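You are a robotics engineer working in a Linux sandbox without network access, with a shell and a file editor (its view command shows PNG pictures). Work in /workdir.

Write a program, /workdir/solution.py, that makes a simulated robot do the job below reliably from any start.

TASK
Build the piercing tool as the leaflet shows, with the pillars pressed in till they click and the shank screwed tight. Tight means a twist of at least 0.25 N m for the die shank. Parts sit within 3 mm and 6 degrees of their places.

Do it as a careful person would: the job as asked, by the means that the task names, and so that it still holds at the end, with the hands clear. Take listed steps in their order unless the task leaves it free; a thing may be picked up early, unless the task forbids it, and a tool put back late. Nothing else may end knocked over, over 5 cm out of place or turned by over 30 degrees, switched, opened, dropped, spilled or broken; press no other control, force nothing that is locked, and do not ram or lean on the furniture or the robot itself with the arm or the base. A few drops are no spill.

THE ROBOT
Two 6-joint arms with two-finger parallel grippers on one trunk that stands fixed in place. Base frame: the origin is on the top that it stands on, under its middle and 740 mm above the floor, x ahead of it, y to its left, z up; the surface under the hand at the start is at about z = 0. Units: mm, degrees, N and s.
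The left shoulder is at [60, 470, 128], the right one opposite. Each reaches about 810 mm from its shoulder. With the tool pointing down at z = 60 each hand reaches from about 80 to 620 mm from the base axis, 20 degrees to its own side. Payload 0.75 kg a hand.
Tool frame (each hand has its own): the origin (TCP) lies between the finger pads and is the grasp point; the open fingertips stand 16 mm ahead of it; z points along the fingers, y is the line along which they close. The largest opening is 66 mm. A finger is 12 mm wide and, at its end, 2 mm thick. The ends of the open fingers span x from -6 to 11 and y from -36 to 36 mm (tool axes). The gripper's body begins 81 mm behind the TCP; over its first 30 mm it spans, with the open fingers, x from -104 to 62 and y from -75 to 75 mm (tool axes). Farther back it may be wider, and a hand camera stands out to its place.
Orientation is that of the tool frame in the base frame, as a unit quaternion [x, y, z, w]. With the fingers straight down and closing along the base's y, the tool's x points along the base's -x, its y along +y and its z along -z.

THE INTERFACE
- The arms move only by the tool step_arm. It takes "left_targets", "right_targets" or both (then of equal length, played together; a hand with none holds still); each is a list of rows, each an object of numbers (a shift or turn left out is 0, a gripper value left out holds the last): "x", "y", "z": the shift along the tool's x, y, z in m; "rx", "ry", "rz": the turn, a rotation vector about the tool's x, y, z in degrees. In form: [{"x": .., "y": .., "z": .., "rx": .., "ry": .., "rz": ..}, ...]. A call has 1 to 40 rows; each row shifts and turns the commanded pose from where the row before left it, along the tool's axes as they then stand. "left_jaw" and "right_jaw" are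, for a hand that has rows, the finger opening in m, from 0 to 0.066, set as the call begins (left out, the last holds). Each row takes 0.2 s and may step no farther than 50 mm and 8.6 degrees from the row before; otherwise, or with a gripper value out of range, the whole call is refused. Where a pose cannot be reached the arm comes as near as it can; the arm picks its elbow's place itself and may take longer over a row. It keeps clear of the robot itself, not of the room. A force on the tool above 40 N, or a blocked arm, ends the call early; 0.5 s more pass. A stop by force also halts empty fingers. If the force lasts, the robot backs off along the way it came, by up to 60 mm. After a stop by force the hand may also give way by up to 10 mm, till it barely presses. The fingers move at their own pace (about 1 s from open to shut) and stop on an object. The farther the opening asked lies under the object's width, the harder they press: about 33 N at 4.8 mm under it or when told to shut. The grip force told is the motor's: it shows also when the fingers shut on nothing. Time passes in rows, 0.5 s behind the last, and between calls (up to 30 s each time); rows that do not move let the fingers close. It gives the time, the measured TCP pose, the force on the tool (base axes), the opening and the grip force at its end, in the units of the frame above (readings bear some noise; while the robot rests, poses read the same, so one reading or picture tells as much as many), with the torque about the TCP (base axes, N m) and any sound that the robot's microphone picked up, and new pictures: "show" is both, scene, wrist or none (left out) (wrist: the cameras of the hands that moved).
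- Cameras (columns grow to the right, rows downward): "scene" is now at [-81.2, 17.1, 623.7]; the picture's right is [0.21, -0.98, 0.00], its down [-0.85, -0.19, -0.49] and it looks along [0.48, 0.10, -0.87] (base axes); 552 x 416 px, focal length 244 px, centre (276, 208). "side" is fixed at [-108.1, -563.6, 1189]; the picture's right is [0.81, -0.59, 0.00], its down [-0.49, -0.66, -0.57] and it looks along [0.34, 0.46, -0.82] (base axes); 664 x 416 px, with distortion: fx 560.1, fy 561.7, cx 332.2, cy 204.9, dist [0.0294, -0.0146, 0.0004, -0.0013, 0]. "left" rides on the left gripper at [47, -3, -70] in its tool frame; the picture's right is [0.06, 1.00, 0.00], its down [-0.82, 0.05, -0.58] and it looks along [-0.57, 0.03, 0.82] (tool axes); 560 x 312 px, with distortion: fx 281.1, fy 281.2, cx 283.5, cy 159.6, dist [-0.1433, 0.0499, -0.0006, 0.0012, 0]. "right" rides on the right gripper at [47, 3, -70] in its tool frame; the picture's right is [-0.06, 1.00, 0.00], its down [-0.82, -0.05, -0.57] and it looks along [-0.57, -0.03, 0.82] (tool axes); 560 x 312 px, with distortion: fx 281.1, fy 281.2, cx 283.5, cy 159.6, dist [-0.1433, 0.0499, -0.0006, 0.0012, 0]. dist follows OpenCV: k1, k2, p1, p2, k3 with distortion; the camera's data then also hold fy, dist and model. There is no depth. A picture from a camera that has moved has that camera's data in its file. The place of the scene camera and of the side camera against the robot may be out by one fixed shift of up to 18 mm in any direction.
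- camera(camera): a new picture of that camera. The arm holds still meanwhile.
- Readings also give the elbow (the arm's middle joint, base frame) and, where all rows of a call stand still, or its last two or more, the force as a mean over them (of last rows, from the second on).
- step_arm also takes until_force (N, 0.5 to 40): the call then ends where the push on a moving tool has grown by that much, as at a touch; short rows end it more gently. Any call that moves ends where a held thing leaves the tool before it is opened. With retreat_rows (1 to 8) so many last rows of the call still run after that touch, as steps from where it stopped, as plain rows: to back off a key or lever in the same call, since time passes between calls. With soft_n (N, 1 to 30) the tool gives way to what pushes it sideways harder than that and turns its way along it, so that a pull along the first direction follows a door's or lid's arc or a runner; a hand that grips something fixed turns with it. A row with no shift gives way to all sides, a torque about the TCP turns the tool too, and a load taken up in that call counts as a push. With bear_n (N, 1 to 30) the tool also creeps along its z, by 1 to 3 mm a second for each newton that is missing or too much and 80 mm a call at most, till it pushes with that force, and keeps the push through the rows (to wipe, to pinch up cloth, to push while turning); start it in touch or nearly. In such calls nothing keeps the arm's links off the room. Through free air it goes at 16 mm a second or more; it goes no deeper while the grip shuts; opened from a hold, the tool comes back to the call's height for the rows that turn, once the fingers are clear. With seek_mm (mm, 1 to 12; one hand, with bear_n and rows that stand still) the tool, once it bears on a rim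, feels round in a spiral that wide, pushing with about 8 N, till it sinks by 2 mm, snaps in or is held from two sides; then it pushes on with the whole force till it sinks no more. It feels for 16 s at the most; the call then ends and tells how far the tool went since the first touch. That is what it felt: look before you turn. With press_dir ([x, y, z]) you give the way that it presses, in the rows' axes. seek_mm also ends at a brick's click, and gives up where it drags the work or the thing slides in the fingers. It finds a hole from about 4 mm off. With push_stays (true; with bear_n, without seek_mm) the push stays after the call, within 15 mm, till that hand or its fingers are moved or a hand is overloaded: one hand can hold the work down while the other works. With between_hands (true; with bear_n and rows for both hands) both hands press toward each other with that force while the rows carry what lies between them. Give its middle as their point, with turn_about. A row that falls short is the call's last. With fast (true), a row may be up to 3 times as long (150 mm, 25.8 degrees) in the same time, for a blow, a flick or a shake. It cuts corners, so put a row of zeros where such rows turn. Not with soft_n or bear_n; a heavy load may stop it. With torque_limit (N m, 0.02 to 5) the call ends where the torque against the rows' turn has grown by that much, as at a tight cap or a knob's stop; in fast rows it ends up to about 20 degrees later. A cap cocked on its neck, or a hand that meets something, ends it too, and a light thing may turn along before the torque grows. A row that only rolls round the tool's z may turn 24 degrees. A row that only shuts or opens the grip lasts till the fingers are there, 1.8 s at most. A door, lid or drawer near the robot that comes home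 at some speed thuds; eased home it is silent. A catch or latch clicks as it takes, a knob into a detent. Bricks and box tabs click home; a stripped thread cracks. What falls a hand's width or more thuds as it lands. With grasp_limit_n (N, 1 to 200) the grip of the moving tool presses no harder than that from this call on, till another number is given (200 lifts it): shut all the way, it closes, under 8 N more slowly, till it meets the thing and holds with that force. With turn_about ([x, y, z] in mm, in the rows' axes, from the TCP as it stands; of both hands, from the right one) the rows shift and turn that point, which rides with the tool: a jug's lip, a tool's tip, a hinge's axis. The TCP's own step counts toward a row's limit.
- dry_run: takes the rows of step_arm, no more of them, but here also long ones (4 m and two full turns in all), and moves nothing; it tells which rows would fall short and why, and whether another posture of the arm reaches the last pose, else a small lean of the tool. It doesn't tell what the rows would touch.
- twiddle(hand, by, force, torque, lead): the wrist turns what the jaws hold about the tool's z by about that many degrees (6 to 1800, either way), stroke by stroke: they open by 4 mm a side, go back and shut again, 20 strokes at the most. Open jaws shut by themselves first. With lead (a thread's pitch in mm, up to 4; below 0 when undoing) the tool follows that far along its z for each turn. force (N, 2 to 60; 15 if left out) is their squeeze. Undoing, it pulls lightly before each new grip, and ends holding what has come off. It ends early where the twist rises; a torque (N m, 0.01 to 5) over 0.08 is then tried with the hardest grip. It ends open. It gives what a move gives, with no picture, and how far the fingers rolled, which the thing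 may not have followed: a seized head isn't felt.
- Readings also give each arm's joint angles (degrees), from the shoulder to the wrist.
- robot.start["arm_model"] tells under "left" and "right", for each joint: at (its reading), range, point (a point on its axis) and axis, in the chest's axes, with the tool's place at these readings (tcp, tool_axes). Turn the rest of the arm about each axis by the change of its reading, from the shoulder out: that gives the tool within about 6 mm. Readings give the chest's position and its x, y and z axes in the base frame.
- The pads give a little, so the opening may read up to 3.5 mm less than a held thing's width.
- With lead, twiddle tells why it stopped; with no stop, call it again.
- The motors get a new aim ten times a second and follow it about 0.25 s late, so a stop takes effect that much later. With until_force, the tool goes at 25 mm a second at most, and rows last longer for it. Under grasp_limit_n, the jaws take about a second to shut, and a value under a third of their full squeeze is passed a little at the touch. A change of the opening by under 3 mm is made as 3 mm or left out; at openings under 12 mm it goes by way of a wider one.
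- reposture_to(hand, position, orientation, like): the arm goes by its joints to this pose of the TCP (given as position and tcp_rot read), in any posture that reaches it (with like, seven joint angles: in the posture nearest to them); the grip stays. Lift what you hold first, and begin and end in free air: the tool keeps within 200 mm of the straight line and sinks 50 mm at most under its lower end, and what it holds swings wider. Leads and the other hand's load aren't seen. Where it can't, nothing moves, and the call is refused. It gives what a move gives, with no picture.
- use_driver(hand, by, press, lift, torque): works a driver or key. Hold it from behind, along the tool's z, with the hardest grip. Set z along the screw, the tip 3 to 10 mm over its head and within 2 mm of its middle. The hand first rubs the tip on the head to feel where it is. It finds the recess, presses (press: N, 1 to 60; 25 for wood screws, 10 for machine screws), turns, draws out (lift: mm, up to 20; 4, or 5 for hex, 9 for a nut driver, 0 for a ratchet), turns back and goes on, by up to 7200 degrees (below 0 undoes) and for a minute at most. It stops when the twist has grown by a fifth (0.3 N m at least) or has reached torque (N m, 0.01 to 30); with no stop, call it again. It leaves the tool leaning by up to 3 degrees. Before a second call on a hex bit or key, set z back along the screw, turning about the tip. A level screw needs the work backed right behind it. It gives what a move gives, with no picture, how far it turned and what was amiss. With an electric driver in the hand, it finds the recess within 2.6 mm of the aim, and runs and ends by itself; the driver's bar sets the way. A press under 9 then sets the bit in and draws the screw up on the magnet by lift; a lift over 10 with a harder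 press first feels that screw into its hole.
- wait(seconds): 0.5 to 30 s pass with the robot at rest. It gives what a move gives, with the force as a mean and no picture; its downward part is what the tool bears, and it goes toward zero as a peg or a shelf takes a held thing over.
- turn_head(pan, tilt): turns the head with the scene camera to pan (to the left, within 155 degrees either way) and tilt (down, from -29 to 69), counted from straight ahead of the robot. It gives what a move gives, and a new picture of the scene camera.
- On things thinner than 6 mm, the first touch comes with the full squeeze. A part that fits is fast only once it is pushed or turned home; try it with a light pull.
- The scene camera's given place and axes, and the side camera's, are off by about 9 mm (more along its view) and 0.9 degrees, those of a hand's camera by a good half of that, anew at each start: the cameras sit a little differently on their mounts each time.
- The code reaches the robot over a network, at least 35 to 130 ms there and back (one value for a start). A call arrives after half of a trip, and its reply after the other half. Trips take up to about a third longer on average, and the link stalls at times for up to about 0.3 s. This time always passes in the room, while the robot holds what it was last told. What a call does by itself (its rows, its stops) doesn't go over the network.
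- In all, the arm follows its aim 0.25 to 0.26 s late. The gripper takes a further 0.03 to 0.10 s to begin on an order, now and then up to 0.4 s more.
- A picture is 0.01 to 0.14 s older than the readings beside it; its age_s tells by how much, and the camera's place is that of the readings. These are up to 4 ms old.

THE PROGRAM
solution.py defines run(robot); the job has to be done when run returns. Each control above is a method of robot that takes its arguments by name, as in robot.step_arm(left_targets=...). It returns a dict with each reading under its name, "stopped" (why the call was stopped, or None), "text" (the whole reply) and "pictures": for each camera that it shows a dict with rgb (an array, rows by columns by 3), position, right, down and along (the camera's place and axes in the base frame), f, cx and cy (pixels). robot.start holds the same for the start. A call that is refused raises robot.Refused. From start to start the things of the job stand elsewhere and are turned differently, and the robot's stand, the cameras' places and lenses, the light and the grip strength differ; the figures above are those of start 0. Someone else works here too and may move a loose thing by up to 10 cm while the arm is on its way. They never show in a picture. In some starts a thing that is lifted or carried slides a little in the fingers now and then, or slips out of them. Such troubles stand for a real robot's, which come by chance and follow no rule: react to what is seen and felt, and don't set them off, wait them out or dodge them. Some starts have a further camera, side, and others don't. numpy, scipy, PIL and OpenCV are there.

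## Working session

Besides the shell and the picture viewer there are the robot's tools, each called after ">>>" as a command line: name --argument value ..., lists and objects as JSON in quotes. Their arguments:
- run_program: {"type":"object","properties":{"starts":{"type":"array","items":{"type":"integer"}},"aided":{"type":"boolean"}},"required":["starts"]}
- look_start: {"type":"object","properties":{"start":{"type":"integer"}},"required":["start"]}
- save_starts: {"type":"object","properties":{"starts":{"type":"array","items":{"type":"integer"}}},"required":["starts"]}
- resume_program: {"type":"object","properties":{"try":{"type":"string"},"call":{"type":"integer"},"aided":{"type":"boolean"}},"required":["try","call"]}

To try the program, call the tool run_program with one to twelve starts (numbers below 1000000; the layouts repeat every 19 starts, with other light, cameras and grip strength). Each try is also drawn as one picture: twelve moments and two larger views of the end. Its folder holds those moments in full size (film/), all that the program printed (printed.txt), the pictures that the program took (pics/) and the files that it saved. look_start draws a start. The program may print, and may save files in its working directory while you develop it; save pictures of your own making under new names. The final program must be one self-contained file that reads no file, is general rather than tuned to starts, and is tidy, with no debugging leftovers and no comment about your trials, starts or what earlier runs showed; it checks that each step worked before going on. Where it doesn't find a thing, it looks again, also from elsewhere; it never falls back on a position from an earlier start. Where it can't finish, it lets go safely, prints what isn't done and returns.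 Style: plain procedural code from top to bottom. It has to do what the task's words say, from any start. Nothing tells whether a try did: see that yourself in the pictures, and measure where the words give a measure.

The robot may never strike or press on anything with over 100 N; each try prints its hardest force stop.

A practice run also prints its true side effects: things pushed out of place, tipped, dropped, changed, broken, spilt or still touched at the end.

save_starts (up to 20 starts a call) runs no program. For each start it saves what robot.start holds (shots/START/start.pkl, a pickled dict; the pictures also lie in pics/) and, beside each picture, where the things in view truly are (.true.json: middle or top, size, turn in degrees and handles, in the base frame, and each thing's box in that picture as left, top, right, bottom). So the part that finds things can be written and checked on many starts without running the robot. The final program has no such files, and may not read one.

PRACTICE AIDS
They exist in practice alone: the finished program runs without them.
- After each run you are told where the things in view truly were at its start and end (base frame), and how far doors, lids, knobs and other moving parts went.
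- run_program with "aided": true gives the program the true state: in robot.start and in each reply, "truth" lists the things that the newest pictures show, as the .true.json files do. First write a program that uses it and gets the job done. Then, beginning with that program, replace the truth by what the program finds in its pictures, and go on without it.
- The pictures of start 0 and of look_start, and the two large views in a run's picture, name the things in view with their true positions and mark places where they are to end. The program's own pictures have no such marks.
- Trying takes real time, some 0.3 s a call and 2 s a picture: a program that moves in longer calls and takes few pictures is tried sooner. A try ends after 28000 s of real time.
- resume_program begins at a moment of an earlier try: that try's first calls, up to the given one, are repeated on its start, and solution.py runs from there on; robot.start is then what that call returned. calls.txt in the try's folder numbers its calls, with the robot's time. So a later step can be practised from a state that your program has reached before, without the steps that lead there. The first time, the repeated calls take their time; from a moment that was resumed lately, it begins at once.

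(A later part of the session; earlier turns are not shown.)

```bash
cd /workdir && cat src/c_move.py src/d_plan.py
```

```text
# ---------------------------------------------------------------- moving an arm

ROW_KEYS = ('x', 'y', 'z', 'rx', 'ry', 'rz')


def compliance(angles):
    """How many degrees each joint gives for each newton on the TCP, by base axis."""
    places = forward(np.vstack([angles, angles + 0.01 * np.eye(6)]))[:, :3, 3]
    levers = np.degrees(places[1:] - places[0]) / 0.01 / 1000
    return np.degrees(levers / STIFFNESS[:, None])


def dead_band(arm, angles):
    """A joint rests while its aim leads it by `middle` plus or minus `half`."""
    middle = (arm.play[:, 0] - weights(angles) * [0, 1.3, 1.3, 0, 2.0, 0]
              + compliance(angles)[:, Z] * 9.81 * arm.load)
    half = (arm.play[:, 1] + [0.26, 0.3, 0.3, 0.12, 0.08, 0.3]
            + abs(weights(angles, arm.load)) * [0, 0.55, 0, 0, 0, 0])
    return middle, np.maximum(half, 0.03)


def learn_dead_band(arm, miss, sides, way):
    """Corrects the dead band of each joint that slid by what it fell short of its goal."""
    drift = np.diag([0.015 + 0.1 * way, 0.004 + 0.01 * way]) ** 2
    for joint, scatter in enumerate([0.06, 0.09, 0.15, 0.18, 0.2, 0.2]):
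        doubt = arm.play_doubt[joint] + drift
        if abs(sides[joint]) == 1:
            slope = np.array([1, sides[joint]])
            gain = doubt @ slope / (slope @ doubt @ slope + scatter ** 2)
            arm.play[joint] += gain * np.clip(miss[joint], -0.8, 0.8)
            doubt = doubt - np.outer(gain, slope @ doubt)
        arm.play_doubt[joint] = doubt


def take_aim(arm):
    """Gives the arm a known aim that holds it where it is."""
    arm.aim, arm.pushing = arm.angles + dead_band(arm, arm.angles)[0], 0
    pose = arm.shoulder @ forward(arm.aim)
    take_in(world.robot.reposture_to(
        hand=arm.name, position=pose[:3, 3].tolist(), like=list(world.reply[arm.name + '_joint angles']),
        orientation=Rotation.from_matrix(pose[:3, :3]).as_quat().tolist()))


def send(arm, aims, jaw=None, **options):
    """Plays joint aims as rows. Returns False if the robot stopped short."""
    rows, last = [], arm.aim
    for aim in aims:
        step = between(forward(last), forward(aim))
        count = int(max(length(step[:3]) / 42, length(step[3:]) / 7.8)) + 1
        poses = forward(np.linspace(last, aim, count + 1))
        rows += [dict(zip(ROW_KEYS, (between(a, b) / [1000, 1000, 1000, 1, 1, 1]).tolist()))
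                 for a, b in zip(poses, poses[1:])]
        last = aim
    if jaw is not None:
        options[arm.name + '_jaw'] = float(np.clip(jaw, 0, 66)) / 1000
    for first in range(0, len(rows), 40):
        take_in(world.robot.step_arm(**{arm.name + '_targets': rows[first:first + 40]}, **options))
        if world.reply['stopped'] or any('out of reach' in key for key in world.reply):
            take_aim(arm)
            return False
    arm.aim = last
    return True


def drive(arm, path, jaw=None, rest=1, push=None, shake=0.0, **options):
    """Leads the joints through a path of readings, ahead of their friction.

    `push` is a downward force to build up; with it the hand is taken to be in touch.
    `shake` swings the wrist's aim round by so many degrees, which frees a part that binds.
    """
    middle, half = dead_band(arm, arm.angles)
    sides = np.clip((arm.aim - arm.angles - middle - arm.pushing) / half, -1, 1)
    start, last, aims = arm.angles, arm.angles, []
    for row, angles in enumerate(path, 1):
        middle, half = dead_band(arm, angles)
        arm.pushing = -compliance(angles)[:, Z] * (push or 0) * min(1, 3 * row / len(path))
        sides = np.clip(sides + (angles - last) / [0.03, 0.06, 0.05, 0.1, 0.1, 0.15], -1, 1)
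        leads = np.clip(sides + 2 * arm.pushing / half, -1, 1)
        swing = shake * min(1, row / 2, (len(path) - row) / 3) * np.exp(1.3j * row)
        aims.append(angles + middle + half * leads + arm.pushing + [0, 0, 0, 1.2 * swing.real, swing.imag, 0])
        last = angles
    done = send(arm, aims + aims[-1:] * rest, jaw, **options)
    if done and push is None:
        learn_dead_band(arm, last - arm.angles, sides, min(1, length(last - start) / 20))
    return done


def relax(arm, jaw=None, rows=2, **options):
    """Takes all strain off the joints, so that the hand stays where it is."""
    arm.pushing = 0
    send(arm, [arm.angles + dead_band(arm, arm.angles)[0]] * rows, jaw, **options)


def eased(count):
    """Shares of a way that begin and end slowly."""
    share = np.arange(1, count + 1) / count
    return share * share * (3 - 2 * share)


def glide(arm, goal, pace=12.0, rows=2, **options):
    """Moves the hand, or the foot of what it holds, along a line by about `pace` mm a row."""
    centre = np.eye(4) if arm.held is None else arm.held.pose
    start = hand_pose(arm) @ centre
    way = between(start, goal @ centre)
    count = int(max(length(way[:3]) / pace, length(way[3:]) / 4.5)) + rows
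    path = angles_for(arm, np.array([start @ twist(way * share) for share in eased(count)]) @ inverse(centre))
    if not within_reach(path[-1], -4):
        raise Trouble(f'the {arm.name} hand cannot reach')
    return drive(arm, path, **options)


def lenient(arm, goal, point):
    """The goal for `point` on the hand, without turns too small for the wrist to make."""
    turn = between(goal, hand_pose(arm))[3:]
    return goal @ shift(*point) @ twist(np.r_[0, 0, 0, np.clip(turn, -0.3, 0.3)]) @ shift(*-point)


def settle(arm, goal, point, within, tries=4):
    """Corrects the hand till `point` on it is level with its goal or right above it."""
    for _ in range(tries):
        miss = (carry(goal, [point]) - carry(hand_pose(arm), [point]))[0]
        if length(miss * [1, 1, within / 2]) < within and length(between(goal, hand_pose(arm))[3:]) < 1:
            return
        glide(arm, lenient(arm, goal, point), pace=3)


def raised(arm, pose, height):
    """Joint angles with the hand at least that high, drawn in if it has to be."""
    pose = shift(z=max(0, height - pose[Z, 3])) @ pose
    wrist = pose[:3, 3] - HAND * pose[:3, Z] - arm.shoulder[:3, 3]
    reach = np.sqrt(max(588 ** 2 - wrist[Z] ** 2, 1))
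    if height and length(wrist[:2]) > reach:
        pose = shift(*wrist[:2] * (reach / length(wrist[:2]) - 1)) @ pose
    return np.clip(angles_for(arm, pose), LOWEST, HIGHEST)


def route(arm, goal, opening):
    """The lowest way through joint space that keeps clear of everything, if need be by a detour."""
    start, end = hand_pose(arm), angles_for(arm, goal)
    things = obstacles()
    points, pads = hand_points(arm, opening)
    ends = np.array([start, goal])
    tight = np.minimum(clearance(ends, points, pads, things), 3) - 1.5
    best = (-np.inf, None)
    near = int(length(goal[:2, 3] - start[:2, 3]) < 60)
    ways = [(height, None) for height in near * (0, 70) + (100, 130, 160, 190, 220, 260, 300)]
    ways += [(height, share) for height in (130, 190, 260) for share in (0.5, 0.1, 0.9)]
    for height, share in ways:
        tops = [raised(arm, pose, height) for pose in ends]
        corners = [arm.angles] + tops[:1] * int(start[Z, 3] < height - 5)
        if share is not None:
            corners.append(raised(arm, shift(x=90) @ hand_pose(arm, tops[0] + share * (tops[1] - tops[0])), height))
        corners += tops[1:] * int(goal[Z, 3] < height - 5) + [end]
        path = np.vstack([np.linspace(a, b, 3 + int(abs(b - a).max() / 1.5))
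                          for a, b in zip(corners, corners[1:])])
        poses = hand_pose(arm, path)
        gone = np.r_[0, np.cumsum(length(np.diff(carry(poses, [(0, 0, 0), (60, 0, 0)]), axis=0)).max(1))]
        wanted = np.minimum(np.minimum(tight[0] + 0.3 * gone, tight[1] + 0.3 * (gone[-1] - gone)), 20)
        spare = (clearance(poses, points, pads, things) - wanted).min() - 3 * (share is not None)
        if spare > best[0]:
            best = spare, corners
        if spare >= 0:
            break
    if best[0] < -12 or not within_reach(end, -4):
        raise Trouble(f'the {arm.name} hand has no free way')
    return best[1]


def travel(arm, goal, jaw=None):
    """Takes the hand to a pose through free air."""
    corners = route(arm, goal, max(arm.opening, jaw or 0))
    path = []
    for a, b in zip(corners, corners[1:]):
        way = between(hand_pose(arm, a), hand_pose(arm, b))
        count = int(max(length(way[:3]) / 24, abs(b - a)[:5].max() / 4, abs(b - a)[5] / 5, length(way[3:]) / 5))
        path += [a + share * (b - a) for share in eased(count + 3)]
    arrived = drive(arm, path, jaw, rest=3)
    if arm.held is not None:
        check_grip(arm)
    if not arrived:
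        raise Trouble(f'the {arm.name} arm was stopped on its way')


def over(arm, x, y, z, tilt=0.0, turn=0.0):
    """A hand pose that faces away from the shoulder, the fingers tilted outward."""
    facing = np.degrees(np.arctan2(y - arm.shoulder[Y, 3], x - arm.shoulder[X, 3]))
    return shift(x, y, z) @ about(Z, facing + turn) @ about(Y, 180 - tilt)


def park(arm):
    goal = over(arm, 320, 430 * arm.side, 260)
    if length(goal[:3, 3] - hand_pose(arm)[:3, 3]) > 30:
        travel(arm, goal)


def make_room(arm):
    for other in world.arms:
        if other is not arm:
            park(other)


# ---------------------------------------------------------------- keeping clear

def grid(xs, ys, zs):
    return np.stack(np.meshgrid(xs, ys, zs), -1).reshape(-1, 3).astype(float)


def finger_points():
    """Points on one finger, from its inner face."""
    points = []
    for z in (15.5, 12, 8, 4, 0, -6, -13, -21, -30, -40, -52, -66):
        back = 15.5 - z
        xs = np.linspace(-1.4 - 0.36 * back, 8.4 + 0.2 * back, 3 + int(back > 6) + int(back > 30))
        points.append(grid(xs, np.linspace(0, 2.3 + 0.44 * back, 2 + int(back > 30)), [z]))
    return np.vstack(points)


CELL, LEVEL, LEVELS = 3.0, 15.0, 16
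TABLE = np.stack(np.meshgrid(np.arange(0, 690, CELL), np.arange(-660, 661, CELL), [0]), -1)[:, :, 0]
HEAD_POST = kind([rod(45, 0, 60), rod(28, 60, 300)], [], DULL)
ARM_FOOT = kind([rod(70, 0, 180)], [], DULL)
FINGER = finger_points()
BODY = np.vstack([grid(np.linspace(-35, 35, 6), np.linspace(-75, 75, 11), [-81]),
                  grid(np.linspace(-104, -48, 5), np.linspace(-32, 32, 5), [-81]),
                  grid([44, 62], [-14, 0, 14], [-81, -62]),
                  grid([-110, 62], [-32, 32], [-115, -150]),
                  grid([-35, 35], [-75, 75], [-115]),
                  grid([-45, 45], [-45, 45], [-170, -220])])


def surface_of(shape):
    points = []
    for solid in shape.solids:
        for z in np.linspace(solid.low, solid.high, 2 + int((solid.high - solid.low) / 20)):
            if solid.round:
                points.append(ring(0, 0, solid.radius, z, 10)[:, :3])
            else:
                points.append(grid(*(np.linspace(-h, h, 2 + int(h / 6)) for h in solid.half), [z]))
    return carry(shape.frame, np.vstack(points))


def hand_points(arm, opening):
    """Points on the hand and on what it holds, and the extra room that each needs."""
    points = [BODY] + [on_finger(FINGER, side, opening) for side in BOTH]
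    if arm is not None and arm.held is not None:
        points.append(carry(arm.held.pose, surface_of(arm.held.kind)))
    points = np.vstack(points)
    return points, np.where(np.arange(len(points)) < len(BODY), 5.0, 0.0)


def obstacles(without=None):
    robot = [(HEAD_POST, shift(-5, 0))] + [(ARM_FOOT, shift(*arm.shoulder[:2, 3])) for arm in world.arms]
    return robot + [(part.kind, pose_of(part)) for part in placed_parts()
                    if part.on not in world.arms and part is not without]


def from_clutter(points):
    if world.room is None:
        return np.inf
    cells = np.round((points - TABLE[0, 0]) / [CELL, CELL, LEVEL]).astype(int)
    cells = np.clip(cells[..., ::-1], 0, np.array(world.room.shape) - 1)
    return world.room[cells[..., 0], cells[..., 1], cells[..., 2]]


def clearance(poses, points, pads, things, table=0.0):
    """For each pose, the least distance of its points to the things, the clutter and the table."""
    at = carry(poses, points)
    room = np.minimum(at[..., Z] - table, from_clutter(at))
    for shape, pose in things:
        middle = carry(pose, [(0, 0, shape.height / 2)])[0]
        near = length(poses[..., :3, 3] - middle) < np.hypot(shape.radius, shape.height / 2) + 230
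        if not near.any():
            continue
        local = carry(inverse(pose @ shape.frame), at[near])
        for solid in shape.solids:
            if solid.round:
                aside = np.hypot(local[..., X], local[..., Y]) - solid.radius
            else:
                x, y = abs(local[..., X]) - solid.half[X], abs(local[..., Y]) - solid.half[Y]
                aside = np.hypot(np.maximum(x, 0), np.maximum(y, 0)) + np.minimum(np.maximum(x, y), 0)
            above = np.maximum(solid.low - local[..., Z], local[..., Z] - solid.high)
            gap = np.hypot(np.maximum(aside, 0), np.maximum(above, 0)) + np.minimum(np.maximum(aside, above), 0)
            room[near] = np.minimum(room[near], gap)
    return (room - pads).min(-1)


# ---------------------------------------------------------------- choosing a grip

TILTS, ODD_TILTS = (0, 8, 16, 24, 32), (40, 48)
HEAVY = 1.13   # kg m on the shoulder, which stalls at not much more
YAWS = np.arange(0, 360, 15.0)
DETOUR = 3.0


def grip_pose(tips, tilt, yaw):
    """The hand's pose on a part, its lowest corner `tips` above the foot."""
    angle = np.radians(tilt)
    height = tips + 4.5 * np.cos(angle) + 4.9 * abs(np.sin(angle))
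    return about(Z, yaw) @ shift(z=height) @ about(Y, 180 - tilt) @ shift(*-GRIP_POINT)


def yaws_of(shape):
    return YAWS if shape.round else YAWS[::12]


def strain(arm, poses, load, opening, rise, back, things):
    """How awkward each hand pose is, with room to rise and to back off; inf if it cannot be."""
    cost = np.full(len(poses), np.inf)
    stages = np.array([shift(z=rise * share) @ poses for share in (0, 0.3, 0.65, 1)]
                      + [poses @ shift(z=-back * share) for share in (0.3, 1)])
    angles = angles_for(arm, stages)
    able = within_reach(angles, 3).all(0)
    if able.any():
        points, pads = hand_points(None, opening)
        room = clearance(stages[:, able], points, pads, things).min(0)
        angles = angles[:, able]
        cost[able] = (np.where(room > 0.8, 3 / np.maximum(room, 0.8), np.inf)
                      + np.square(np.maximum(0, 34 - angles[..., 2].min(0)) / 7)
                      + np.square(np.maximum(0, angles[..., 2].max(0) - 125) / 12)
                      + np.square(np.maximum(0, weights(angles[0], load)[:, 1] - HEAVY) / 0.05)
                      + np.square(angles[0, :, 5] / 130) + np.square(angles[0, :, 3] / 50))
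    return cost


def strains(part, pose, yaws, tips, opening, rise, back):
    """For each arm and tilt, the strain of each yaw of a grip on the part at a pose.

    After a mishap odder grips come into question too, and chance has a say among them all.
    """
    things, tilts = obstacles(part), TILTS + ODD_TILTS * (world.mishaps > 0)
    return {(arm, tilt): world.mishaps * world.random.random()
            + strain(arm, pose @ grip_pose(tips, tilt, yaws), part.kind.mass, opening, rise, back, things)
            for arm in world.arms for tilt in tilts}


def ways_to_take(part, pose, rise):
    """For each arm and tilt, the least strain of taking the part, and the yaw for it."""
    shape, yaws = part.kind, yaws_of(part.kind)
    table = strains(part, pose, yaws, shape.tips, min(66, shape.width + 14), rise, shape.height - shape.tips + 12)
    return {way: (costs.min(), yaws[costs.argmin()], 0) for way, costs in table.items()}


def out_of_sight(part, arm, pose, grips):
    """For each grip, whether something else hides the part's foot from the hand's camera."""
    eyes = (pose @ grips @ arm.camera)[:, :3, 3]
    return np.any([hidden_by(shape, carry(inverse(place), eyes), (inverse(place) @ pose)[:3, 3], 3)
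                   for shape, place in obstacles(part)], 0)


def ways_to_fit(part, pose, rise):
    """Likewise for fitting it in plain sight, with room to twist it to and fro if that can be had."""
    shape, yaws, ways = part.kind, yaws_of(part.kind), {}
    for (arm, tilt), costs in strains(part, pose, yaws, shape.tips, shape.width + 6, rise, 25).items():
        costs += 3 * out_of_sight(part, arm, shift(z=rise - 6) @ pose, grip_pose(shape.tips, tilt, yaws))
        options = []
        for swing in range(0, shape.swing + 1, 15):
            spans = np.mean([np.roll(costs, -step) for step in range(1 + swing // 15)], 0)
            options.append((spans.min() + (shape.swing - swing) / 5, yaws[spans.argmin()], swing))
        ways[arm, tilt] = min(options)
    return ways


def best_move(part, taking, giving, toll):
    """The best way to take a part and put it elsewhere; `toll` weighs the hand's tilt."""
    costs = {way: taking[way][0] + giving[way][0] + toll * (way[1] / 16) ** 2 for way in taking}
    arm, tilt = way = min(costs, key=costs.get)
    (_, yaw, _), (_, new_yaw, swing) = taking[way], giving[way]
    return Record(part=part, arm=arm, grip=grip_pose(part.kind.tips, tilt, yaw), turn=new_yaw - yaw,
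                  swing=swing, cost=costs[way])


def free_places(part):
    """Places on the table with room for a part, those that both arms reach best first."""
    places = shift(*grid(np.arange(70, 430, 20), np.arange(-240, 241, 20), [0]).T)
    if not part.kind.round:
        places = np.vstack([places @ about(Z, yaw) for yaw in (0, 45, 90, 135)])
    room = clearance(places, surface_of(part.kind), 0, obstacles(part), table=-40)
    far = np.max([length(places[:, :2, 3] - arm.shoulder[:2, 3]) for arm in world.arms], 0)
    order = np.argsort(far - 3 * room)
    chosen = []
    for place in places[order][room[order] > 14]:
        if len(chosen) < 8 and all(length(place[:2, 3] - other[:2, 3]) > 35 for other in chosen):
            chosen.append(place)
    return chosen


def plan_move(part, lift, spot, rise):
    """The move that takes a part to its spot, or first to where the other hand gets it better."""
    taking = ways_to_take(part, pose_of(part), lift)
    giving = ways_to_fit(part, pose_of(spot), rise)
    best = best_move(part, taking, giving, 1)
    best.spot, best.total = spot, best.cost
    ideal = min(way[0] + (tilt / 16) ** 2 for (_, tilt), way in giving.items())
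    if best.cost > ideal + DETOUR + 1:
        for place in free_places(part):
            there = ways_to_take(part, place, 15)
            move = best_move(part, taking, there, 0.3)
            move.spot = Record(on=None, pose=place)
            move.total = DETOUR + 0.3 * move.cost + best_move(part, there, giving, 1).cost
            if move.total < best.total:
                best = move
    return best


def can_stand(arm, pose):
    return (within_reach(angles_for(arm, pose), 6)
            and clearance(pose[None], *hand_points(arm, 66), obstacles())[0] > 15)


def view_pose(arm, point, turn):
    """A free pose from which the hand's camera sees a point at a slant, or None."""
    for ahead in (45, 70, 100, 130):
        for tilt in (8, 20, 32):
            pose = over(arm, *point, tilt, turn) @ shift(x=0.84 * ahead + 12, z=-ahead)
            if can_stand(arm, pose):
                return pose
    return None
```

```bash
cd /workdir && cat src/e_hands.py
```

```text
# ---------------------------------------------------------------- taking and leaving a part

LIGHT_GRIP, FULL_GRIP = 10, 200


def forget(part):
    for arm in world.arms:
        if arm.held is part:
            arm.held, arm.load = None, 0.0
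    part.last_seen, part.pose, part.on, part.place = pose_of(part), None, None, None


def lose(part):
    forget(part)
    raise Trouble(f'the {part.name} is not where it was')


def look_at(arm, part):
    view = look(arm)
    if not is_good(part.fit):
        loosen(part, [2, 2, 0, 0, 0, 0])
        match(arm, view, [part])
    if part.fit is None or part.fit.share < 0.28:
        part.misses = MISSES
        raise Trouble(f'the {part.name} does not show where it was')


def check_grip(arm):
    if not -4.5 < arm.opening - arm.width < 2.5:
        lose(arm.held)


def look_in_hand(arm):
    look(arm)
    check_grip(arm)


def close_on(arm, part, goal, squeeze=FULL_GRIP):
    """Shuts the fingers on a part once the hand is at the goal."""
    glide(arm, lenient(arm, goal, GRIP_POINT), 2)
    settle(arm, goal, GRIP_POINT, 1.0)
    if part.kind.lying and part.kind.tips < 2:
        glide(arm, lenient(arm, shift(z=-2) @ goal, GRIP_POINT), 2, push=1)
    if squeeze == FULL_GRIP:
        relax(arm, 0, 4, grasp_limit_n=squeeze)
    else:
        drive(arm, [arm.angles] * 8, 0, push=1, grasp_limit_n=squeeze)
    hand_over(part, arm)
    arm.held, arm.width = part, part.kind.width
    loosen(part, [0.7, 0.7, 0.3, 1, 1, 0.1 if part.kind.round else 1])
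    check_grip(arm)


def backed(arm, pose, way, spare):
    """A hand pose drawn back along the fingers by `way`, or as far as the arm reaches."""
    poses = pose @ shift(z=-np.linspace(way, 0, 12))
    return poses[within_reach(angles_for(arm, poses), spare).argmax()]


def pick(arm, part, grip, squeeze=FULL_GRIP):
    shape = part.kind
    make_room(arm)
    for gap, spread in ((45, 40), (14, 14)):
        travel(arm, backed(arm, pose_of(part) @ grip, shape.height - shape.tips + gap, 2), min(66, shape.width + spread))
        look_at(arm, part)
    glide(arm, pose_of(part) @ grip @ shift(z=-6), 6)
    look_at(arm, part)
    close_on(arm, part, pose_of(part) @ grip, squeeze)


def lift(arm, rise):
    part = arm.held
    spot, arm.load = Record(on=None, pose=upright(pose_of(part))), part.kind.mass
    draw_up(arm, spot, rise - 3, 13)
    may_have_slipped(part, 1, 0.3)
    look_in_hand(arm)
    if foot_of(part, spot)[Z] < rise - 10:
        raise Trouble(f'the {part.name} does not come free')


def foot_of(part, spot):
    return (inverse(pose_of(spot)) @ pose_of(part))[:3, 3]


def holding_at(part, spot, x=0.0, y=0.0, z=0.0):
    """The hand's pose with the held part level and its foot at this point from the spot."""
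    return pose_of(spot) @ shift(x, y, z) @ inverse(part.pose)


def move_foot(arm, spot, x, y, z, pace=2, **options):
    part = arm.held
    glide(arm, lenient(arm, holding_at(part, spot, x, y, z), part.pose[:3, 3]), pace, **options)
    check_grip(arm)


def let_go(arm, carrier):
    part = arm.held
    hand_over(part, carrier)
    arm.held, arm.load = None, 0.0
    relax(arm, min(66, arm.width + 9), 4)


def back_off(arm, way):
    glide(arm, backed(arm, hand_pose(arm), way, -3), 8)


def leave(arm, part):
    back_off(arm, max(25, part.kind.height - part.kind.tips + 12))


def set_down(arm, spot):
    """Stands the held part on the table."""
    part = arm.held
    travel(arm, holding_at(part, spot, z=14))
    look_in_hand(arm)
    move_foot(arm, spot, 0, 0, 4)
    for push in (0, 0.5, 1, 1.5, 2):
        foot = foot_of(part, spot)
        if foot[Z] > 0.5:
            move_foot(arm, spot, *foot[:2], -0.5, push=push)
    let_go(arm, None)
    lay(part, pose_of(part), 1.5 + lean(spot.pose) / 10)
    leave(arm, part)
    look_at(arm, part)


def best_place(arm, part, grip, slant):
    """The least strain of standing the part on the table from a grip, and the place for it."""
    places = np.vstack([place @ about(Z, yaws_of(part.kind)) for place in free_places(part)])
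    places = places @ shift(z=part.kind.radius * np.sin(np.radians(slant))) @ about(Y, slant)
    costs = strain(arm, places @ grip, part.kind.mass, part.kind.width + 9, 15, 25, obstacles(part))
    return costs.min(), Record(on=None, pose=places[costs.argmin()])


def put_aside(arm, slant=0.0):
    cost, spot = best_place(arm, arm.held, inverse(arm.held.pose), slant)
    if cost == np.inf:
        raise Trouble(f'there is no room for the {arm.held.name}')
    set_down(arm, spot)


# Tilts and yaws of the grips on a lying part in which the fingers point toward its foot.
SLANTS = [(44, 180), (50, 180), (-30, 0), (-36, 0)]


def stand_up(part):
    """Takes a lying part aslant and stands it on its foot, or first lays it where that is easier."""
    shape = part.kind
    standing = Record(kind=KINDS[part.name], name=part.name)
    places = np.vstack([place @ about(Z, (0, 180)) for place in free_places(part)])
    poses, things = np.vstack([[pose_of(part)], places]), obstacles(part)
    ways = []
    for arm in world.arms:
        for tilt, yaw in SLANTS:
            grip = grip_pose(shape.tips, tilt, yaw)
            costs = strain(arm, poses @ grip, shape.mass, min(66, shape.width + 14), 15, shape.height + 12, things)
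            ways.append((costs + best_place(arm, standing, inverse(shape.frame) @ grip, shape.rights)[0], arm, grip))
    later = np.min([costs[1:] for costs, _, _ in ways], 0)
    taking = ways_to_take(part, poses[0], 15)
    moves = [best_move(part, taking, ways_to_take(part, place, 15), 0.3) for place in places]
    relay = np.argmin([move.cost for move in moves] + later)
    costs, arm, grip = min(ways, key=lambda way: way[0][0])
    log('==== stand', part.name, arm.name, costs[0], moves[relay].cost, later[relay])
    if costs[0] < later[relay] + 0.3 * moves[relay].cost + 2 * DETOUR:
        pick(arm, part, grip)
        lift(arm, 15)
        part.kind = standing.kind
        put(part, arm, part.pose @ shape.frame, [0.5, 0.5, 0.8, 1.5, 1.5, 0.1])
        put_aside(arm, shape.rights)
    elif moves[relay].cost + later[relay] < np.inf:
        move = moves[relay]
        pick(move.arm, part, move.grip)
        lift(move.arm, 15)
        set_down(move.arm, Record(on=None, pose=places[relay]))
    else:
        raise Trouble(f'no hand can take the {part.name} where it lies')


# ---------------------------------------------------------------- fitting a part

# Ever greater efforts on a part that binds: the push, and whether to twist or rock it too.
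EFFORTS = [(1, False), (2.5, False), (2.5, True), (4, False), (4, True), (6, True), (8, True)]
HOPS = [(0, 0)] * 4 + [(0.9 * np.cos(angle), 0.9 * np.sin(angle)) for angle in np.arange(10) * 0.7 * np.pi]


def swing(spot):
    """Turns a spot to the other of its two headings."""
    spot.pose, spot.swing = spot.pose @ about(Z, spot.swing), -spot.swing


def work(arm, spot, way, push):
    """Moves the held part along its guide. Returns how far it went down."""
    part = arm.held
    foot = foot_of(part, spot)
    rock = abs(push) > 1 and not part.kind.round
    move_foot(arm, spot, *foot[:2] - np.clip(foot[:2], -1.2, 1.2), foot[Z] - way, 3,
              rows=10 if rock else 2, push=push, shake=0.8 * rock)
    return foot[Z] - foot_of(part, spot)[Z]


def sink(arm, spot, depth, efforts, stride):
    """Works the held part down to a height with so many of the efforts. Returns the height reached."""
    effort = 0
    for _ in range(40):
        left = foot_of(arm.held, spot)[Z] - depth
        if left < 0.7 or effort >= (min(efforts, 3) if left < 2 else efforts):
            break
        push, turning = EFFORTS[effort]
        if turning:
            swing(spot)
        way = min(1.5 if effort else stride, left)
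        gained = work(arm, spot, way, push)
        if gained > 0.6 * way + push / 3 - 0.4:
            effort = 0
        elif effort or gained < 0.5:
            effort += 1
        if turning:
            may_have_slipped(arm.held, 1.5, 0.5)
            look_in_hand(arm)
    return foot_of(arm.held, spot)[Z]


def draw_up(arm, spot, height, stride=8):
    """Draws the held part up to a height, pulling harder only while it stays behind."""
    pull = 1
    while pull < 9 and foot_of(arm.held, spot)[Z] < height:
        way = min(height + 1 - foot_of(arm.held, spot)[Z], stride)
        if work(arm, spot, -way, -pull) > -0.4 * way:
            pull *= 2


def land(arm, spot, aside, mouth):
    """Brings the held part's foot down to the mouth of its guide."""
    part = arm.held
    move_foot(arm, spot, *aside, mouth + 8, 4)
    look_in_hand(arm)
    move_foot(arm, spot, *aside, mouth + 4)
    settle(arm, holding_at(part, spot, *aside, mouth + 4), part.pose[:3, 3], 0.7, 2)
    move_foot(arm, spot, *aside, mouth - 1, push=0)


def thread(arm, spot, mouth):
    """Sets the held part into its guide; where it lands on the rim, it hops and tries again."""
    part = arm.held
    for hop in HOPS:
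        land(arm, spot, hop, mouth)
        if sink(arm, spot, mouth - 6, 3 if part.kind.round else 2, 2.5) < mouth - 0.9:
            sink(arm, spot, mouth - 6, 5, 2.5)
        may_have_slipped(part, 1.5, 0.3)
        look_in_hand(arm)
        if foot_of(part, spot)[Z] < mouth - 4 and lean(pose_of(part)) < 7:
            return
        draw_up(arm, spot, mouth + 2)
        swing(spot)
    raise Trouble(f'the {part.name} does not go on')


def set_on(arm, spot, mouth, seat):
    """Sets a part that binds on its guide, and lets it sink as far as it goes easily."""
    for hop in HOPS[2:8]:
        land(arm, spot, hop, mouth)
        if sink(arm, spot, seat, 2, 3) < mouth - 2:
            return


def lower(arm, spot, seat):
    """Lowers a threaded part toward its seat; where it catches, it comes up a little and tries again."""
    part = arm.held
    for hop in HOPS[2:8]:
        stride = 10 if foot_of(part, spot)[Z] > seat + 20 else 4
        height = sink(arm, spot, seat, 7, stride)
        if height < seat + 2:
            return
        draw_up(arm, spot, height + 2.5)
        may_have_slipped(part, 1.5, 0.5)
        look_in_hand(arm)
        move_foot(arm, spot, *hop, height + 2)
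    sink(arm, spot, seat, 2, 4)


def pass_through(arm, spot, guide, below):
    """Leans the held punch in its guide till its tip finds the hole in the part below."""
    part, home = arm.held, spot.on
    pivot = foot_of(guide, home)[Z] + guide.kind.solids[0].high / 2
    for hop in HOPS[2:]:
        holes = carry(inverse(pose_of(home)) @ pose_of(below), np.array(below.kind.holes)[:, [0, 1, 3]])
        x, y, mouth = holes[length(holes[:, :2]).argmin()]
        turn = np.degrees([0.75 * y + hop[Y], -0.75 * x - hop[X], 0]) / (pivot - mouth)
        turn = twist(np.r_[0, 0, 0, turn / max(1, length(turn) / 4.5)])
        spot.pose = shift(z=pivot) @ turn @ shift(z=-pivot) @ about(Z, heading(spot.pose))
        move_foot(arm, spot, 0, 0, foot_of(part, spot)[Z])
        sink(arm, spot, mouth + 3, 7, 10)
        if sink(arm, spot, mouth - 3.5, 3, 3) < mouth - 1.8:
            return
        draw_up(arm, spot, mouth + 2)
        may_have_slipped(part, 1.5, 0.3)
        look_in_hand(arm)


def inspect(arm, part):
    """Looks at a part till it has shown from two sides. Returns the pictures and how often it showed."""
    shots, seen = [], 0
    for turn in (45, -45, 0, 90, -90):
        shot = seen < 2 and visit(arm, view_pose(arm, carry(pose_of(part), [(0, 0, 0.7 * part.kind.height)])[0], turn))
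        if shot:
            shots.append(shot)
            seen += is_good(part.fit)
    return shots, seen


def press(part, seat, most, opening):
    """Presses the part's higher end down with the fingertips, ever harder, till it clicks or sits.

    A long part goes down only a little below its other end. Returns the arm that did it.
    """
    shape = part.kind
    top = shape.height if shape.round else shape.solids[0].high
    other, end = sorted((shift(*side * shape.end) for side in BOTH), key=lambda end: (pose_of(part) @ end)[Z, 3])
    floor = seat if shape.round else max(seat, (pose_of(part) @ other)[Z, 3] - 5)
    table = strains(part, upright(pose_of(part) @ end), YAWS, top, opening, 20, 0)
    arm, tilt = min(table, key=lambda way: table[way].min() + (way[1] / 16) ** 2)
    if table[arm, tilt].min() == np.inf:
        raise Trouble(f'no hand can press the {part.name}')
    grip = about(Z, YAWS[table[arm, tilt].argmin()]) @ shift(x=3 * (tilt > 0)) @ grip_pose(top, tilt, 0)
    make_room(arm)
    travel(arm, shift(z=18) @ upright(pose_of(part) @ end) @ grip, 30)
    look(arm)
    start = upright(pose_of(part) @ end) @ grip
    glide(arm, shift(z=5) @ start, 4, jaw=opening)
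    settle(arm, shift(z=5) @ start, GRIP_POINT, 1.0)
    goal, push = shift(z=floor + grip[Z, 3] - start[Z, 3] - 0.5) @ start, 1
    world.sounds.clear()
    for _ in range(25):
        left = hand_pose(arm)[Z, 3] - goal[Z, 3]
        if push > most or world.sounds or left < 0.5 and floor > seat + 1:
            break
        if not glide(arm, lenient(arm, shift(z=max(left - 3, 0)) @ goal, GRIP_POINT), 2, rows=4, push=push):
            break
        gained = left - (hand_pose(arm)[Z, 3] - goal[Z, 3])
        if left < 1 or gained < (2 if push + 4 <= most else 0.15):
            push += 4
    relax(arm)
    sunk = start[Z, 3] - max(hand_pose(arm)[Z, 3], goal[Z, 3] + 0.5)
    part.pose = part.pose @ shift(z=-sunk if shape.round else -sunk / 2)
    loosen(part, [0.2, 0.2, 1.2 if shape.round else 1 + abs(sunk) / 2, 2, 2, 0])
    glide(arm, shift(z=max(start[Z, 3] - goal[Z, 3], 0) + 18) @ goal, 5)
    return arm


# ---------------------------------------------------------------- screwing

PITCH = 1.5
TIGHT = 0.42   # N m, with a margin for the wrist's friction
CREEP = 1.1    # the last of the thread, which is turned slowly


def plan_strokes(part, axis):
    """The arm, the tilt and the run of yaws, clockwise, with which a hand can turn the part best."""
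    best = (-np.inf,)
    table = strains(part, axis, YAWS, part.kind.tips, part.kind.width + 10, 16, 0)
    for (arm, tilt), costs in table.items():
        spins = angles_for(arm, axis @ grip_pose(part.kind.tips, tilt, YAWS))[:, 5]
        for first in range(24):
            count = 0
            while (count < 17 and costs[(first - count) % 24] < 4 + world.mishaps
                   and (count == 0 or abs(spins[(first - count) % 24] - spins[(first - count + 1) % 24]) < 60)):
                count += 1
            score = count - tilt / 2 - np.mean([costs[(first - n) % 24] for n in range(max(count, 1))])
            if count > 3 and score > best[0]:
                best = score, arm, tilt, 15.0 * first, 15.0 * (first - count + 1)
    if len(best) == 1:
        raise Trouble(f'no hand can turn the {part.name}')
    return best[1:]


def orbit(arm, axis, tilt, start, end, slow=False, **options):
    """Swings the hand round a vertical axis from one yaw to another. Returns the yaw reached."""
    way = abs(end - start)
    yaws = np.linspace(start, end, int(way) + 3)[1:] if slow else start + (end - start) * eased(int(way / 6) + 3)
    path = angles_for(arm, axis @ grip_pose(0, tilt, yaws))
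    return end if drive(arm, path, **options) else yaws[length(path - arm.angles).argmin()]


def tighten(arm, axis, tilt, yaw, end):
    """Turns on slowly with a firm grip, and by small steps where the twist rises. Returns the yaw reached."""
    relax(arm, 0, 5, grasp_limit_n=FULL_GRIP)
    wary = 0
    while yaw > end and arm.torque[Z] < TIGHT:
        wary = 3 if arm.torque[Z] > 0.17 else wary - 1
        step = np.degrees((TIGHT - max(arm.torque[Z], 0)) / STIFFNESS[5]) if wary > 0 else min(30, yaw - end)
        goal = yaw - max(step, 0.5)
        yaw = orbit(arm, axis, tilt, yaw, goal, True, push=1, **({} if wary > 0 else {'torque_limit': 0.12}))
        wary = 5 if yaw > goal else wary
        log('   tighten %.1f' % yaw, arm.angles[5].round(2), arm.torque, truth_of('shank'))
        check_grip(arm)
    return yaw


def screw(part, plate, seat):
    """Runs the shank down with a light grip, and turns the last of the thread with a firm one."""
    tips = part.kind.tips
    arm, tilt, start, end = plan_strokes(part, pose_of(plate) @ shift(z=seat))
    grip = pose_of(plate) @ grip_pose(foot_of(part, plate)[Z] + tips, tilt, start)
    pick(arm, part, inverse(pose_of(part)) @ grip, LIGHT_GRIP)
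    for _ in range(int(3600 / (start - end))):
        height, yaw, tight = foot_of(part, plate)[Z], start, False
        free = min(start - end, (height - seat - CREEP) * 360 / PITCH)
        axis = pose_of(plate) @ shift(z=max(height - 0.5, seat) + tips + 0.5)
        if free > 20:
            yaw = orbit(arm, axis, tilt, start, start - free, push=1, torque_limit=0.2)
        if yaw > end + 10:
            yaw = tighten(arm, axis, tilt, yaw, end)
            tight = arm.torque[Z] >= TIGHT
        let_go(arm, plate)
        put(part, plate, shift(z=max(height - PITCH * (start - yaw) / 360, seat)), [0.4, 0.4, 1.0, 1, 1, 0.1])
        look_at(arm, part)
        log('stroke', tilt, start - yaw, 'h %.1f %.1f' % (height, foot_of(part, plate)[Z]), truth_of('shank'), truth_of('plate'))
        if tight:
            leave(arm, part)
            return arm
        axis = pose_of(plate) @ shift(z=foot_of(part, plate)[Z] + tips + 0.5)
        orbit(arm, shift(z=0.5) @ axis, tilt, yaw, start)
        look_at(arm, part)
        close_on(arm, part, axis @ grip_pose(0, tilt, start), LIGHT_GRIP)
    let_go(arm, plate)
    raise Trouble('the shank does not get tight')
```

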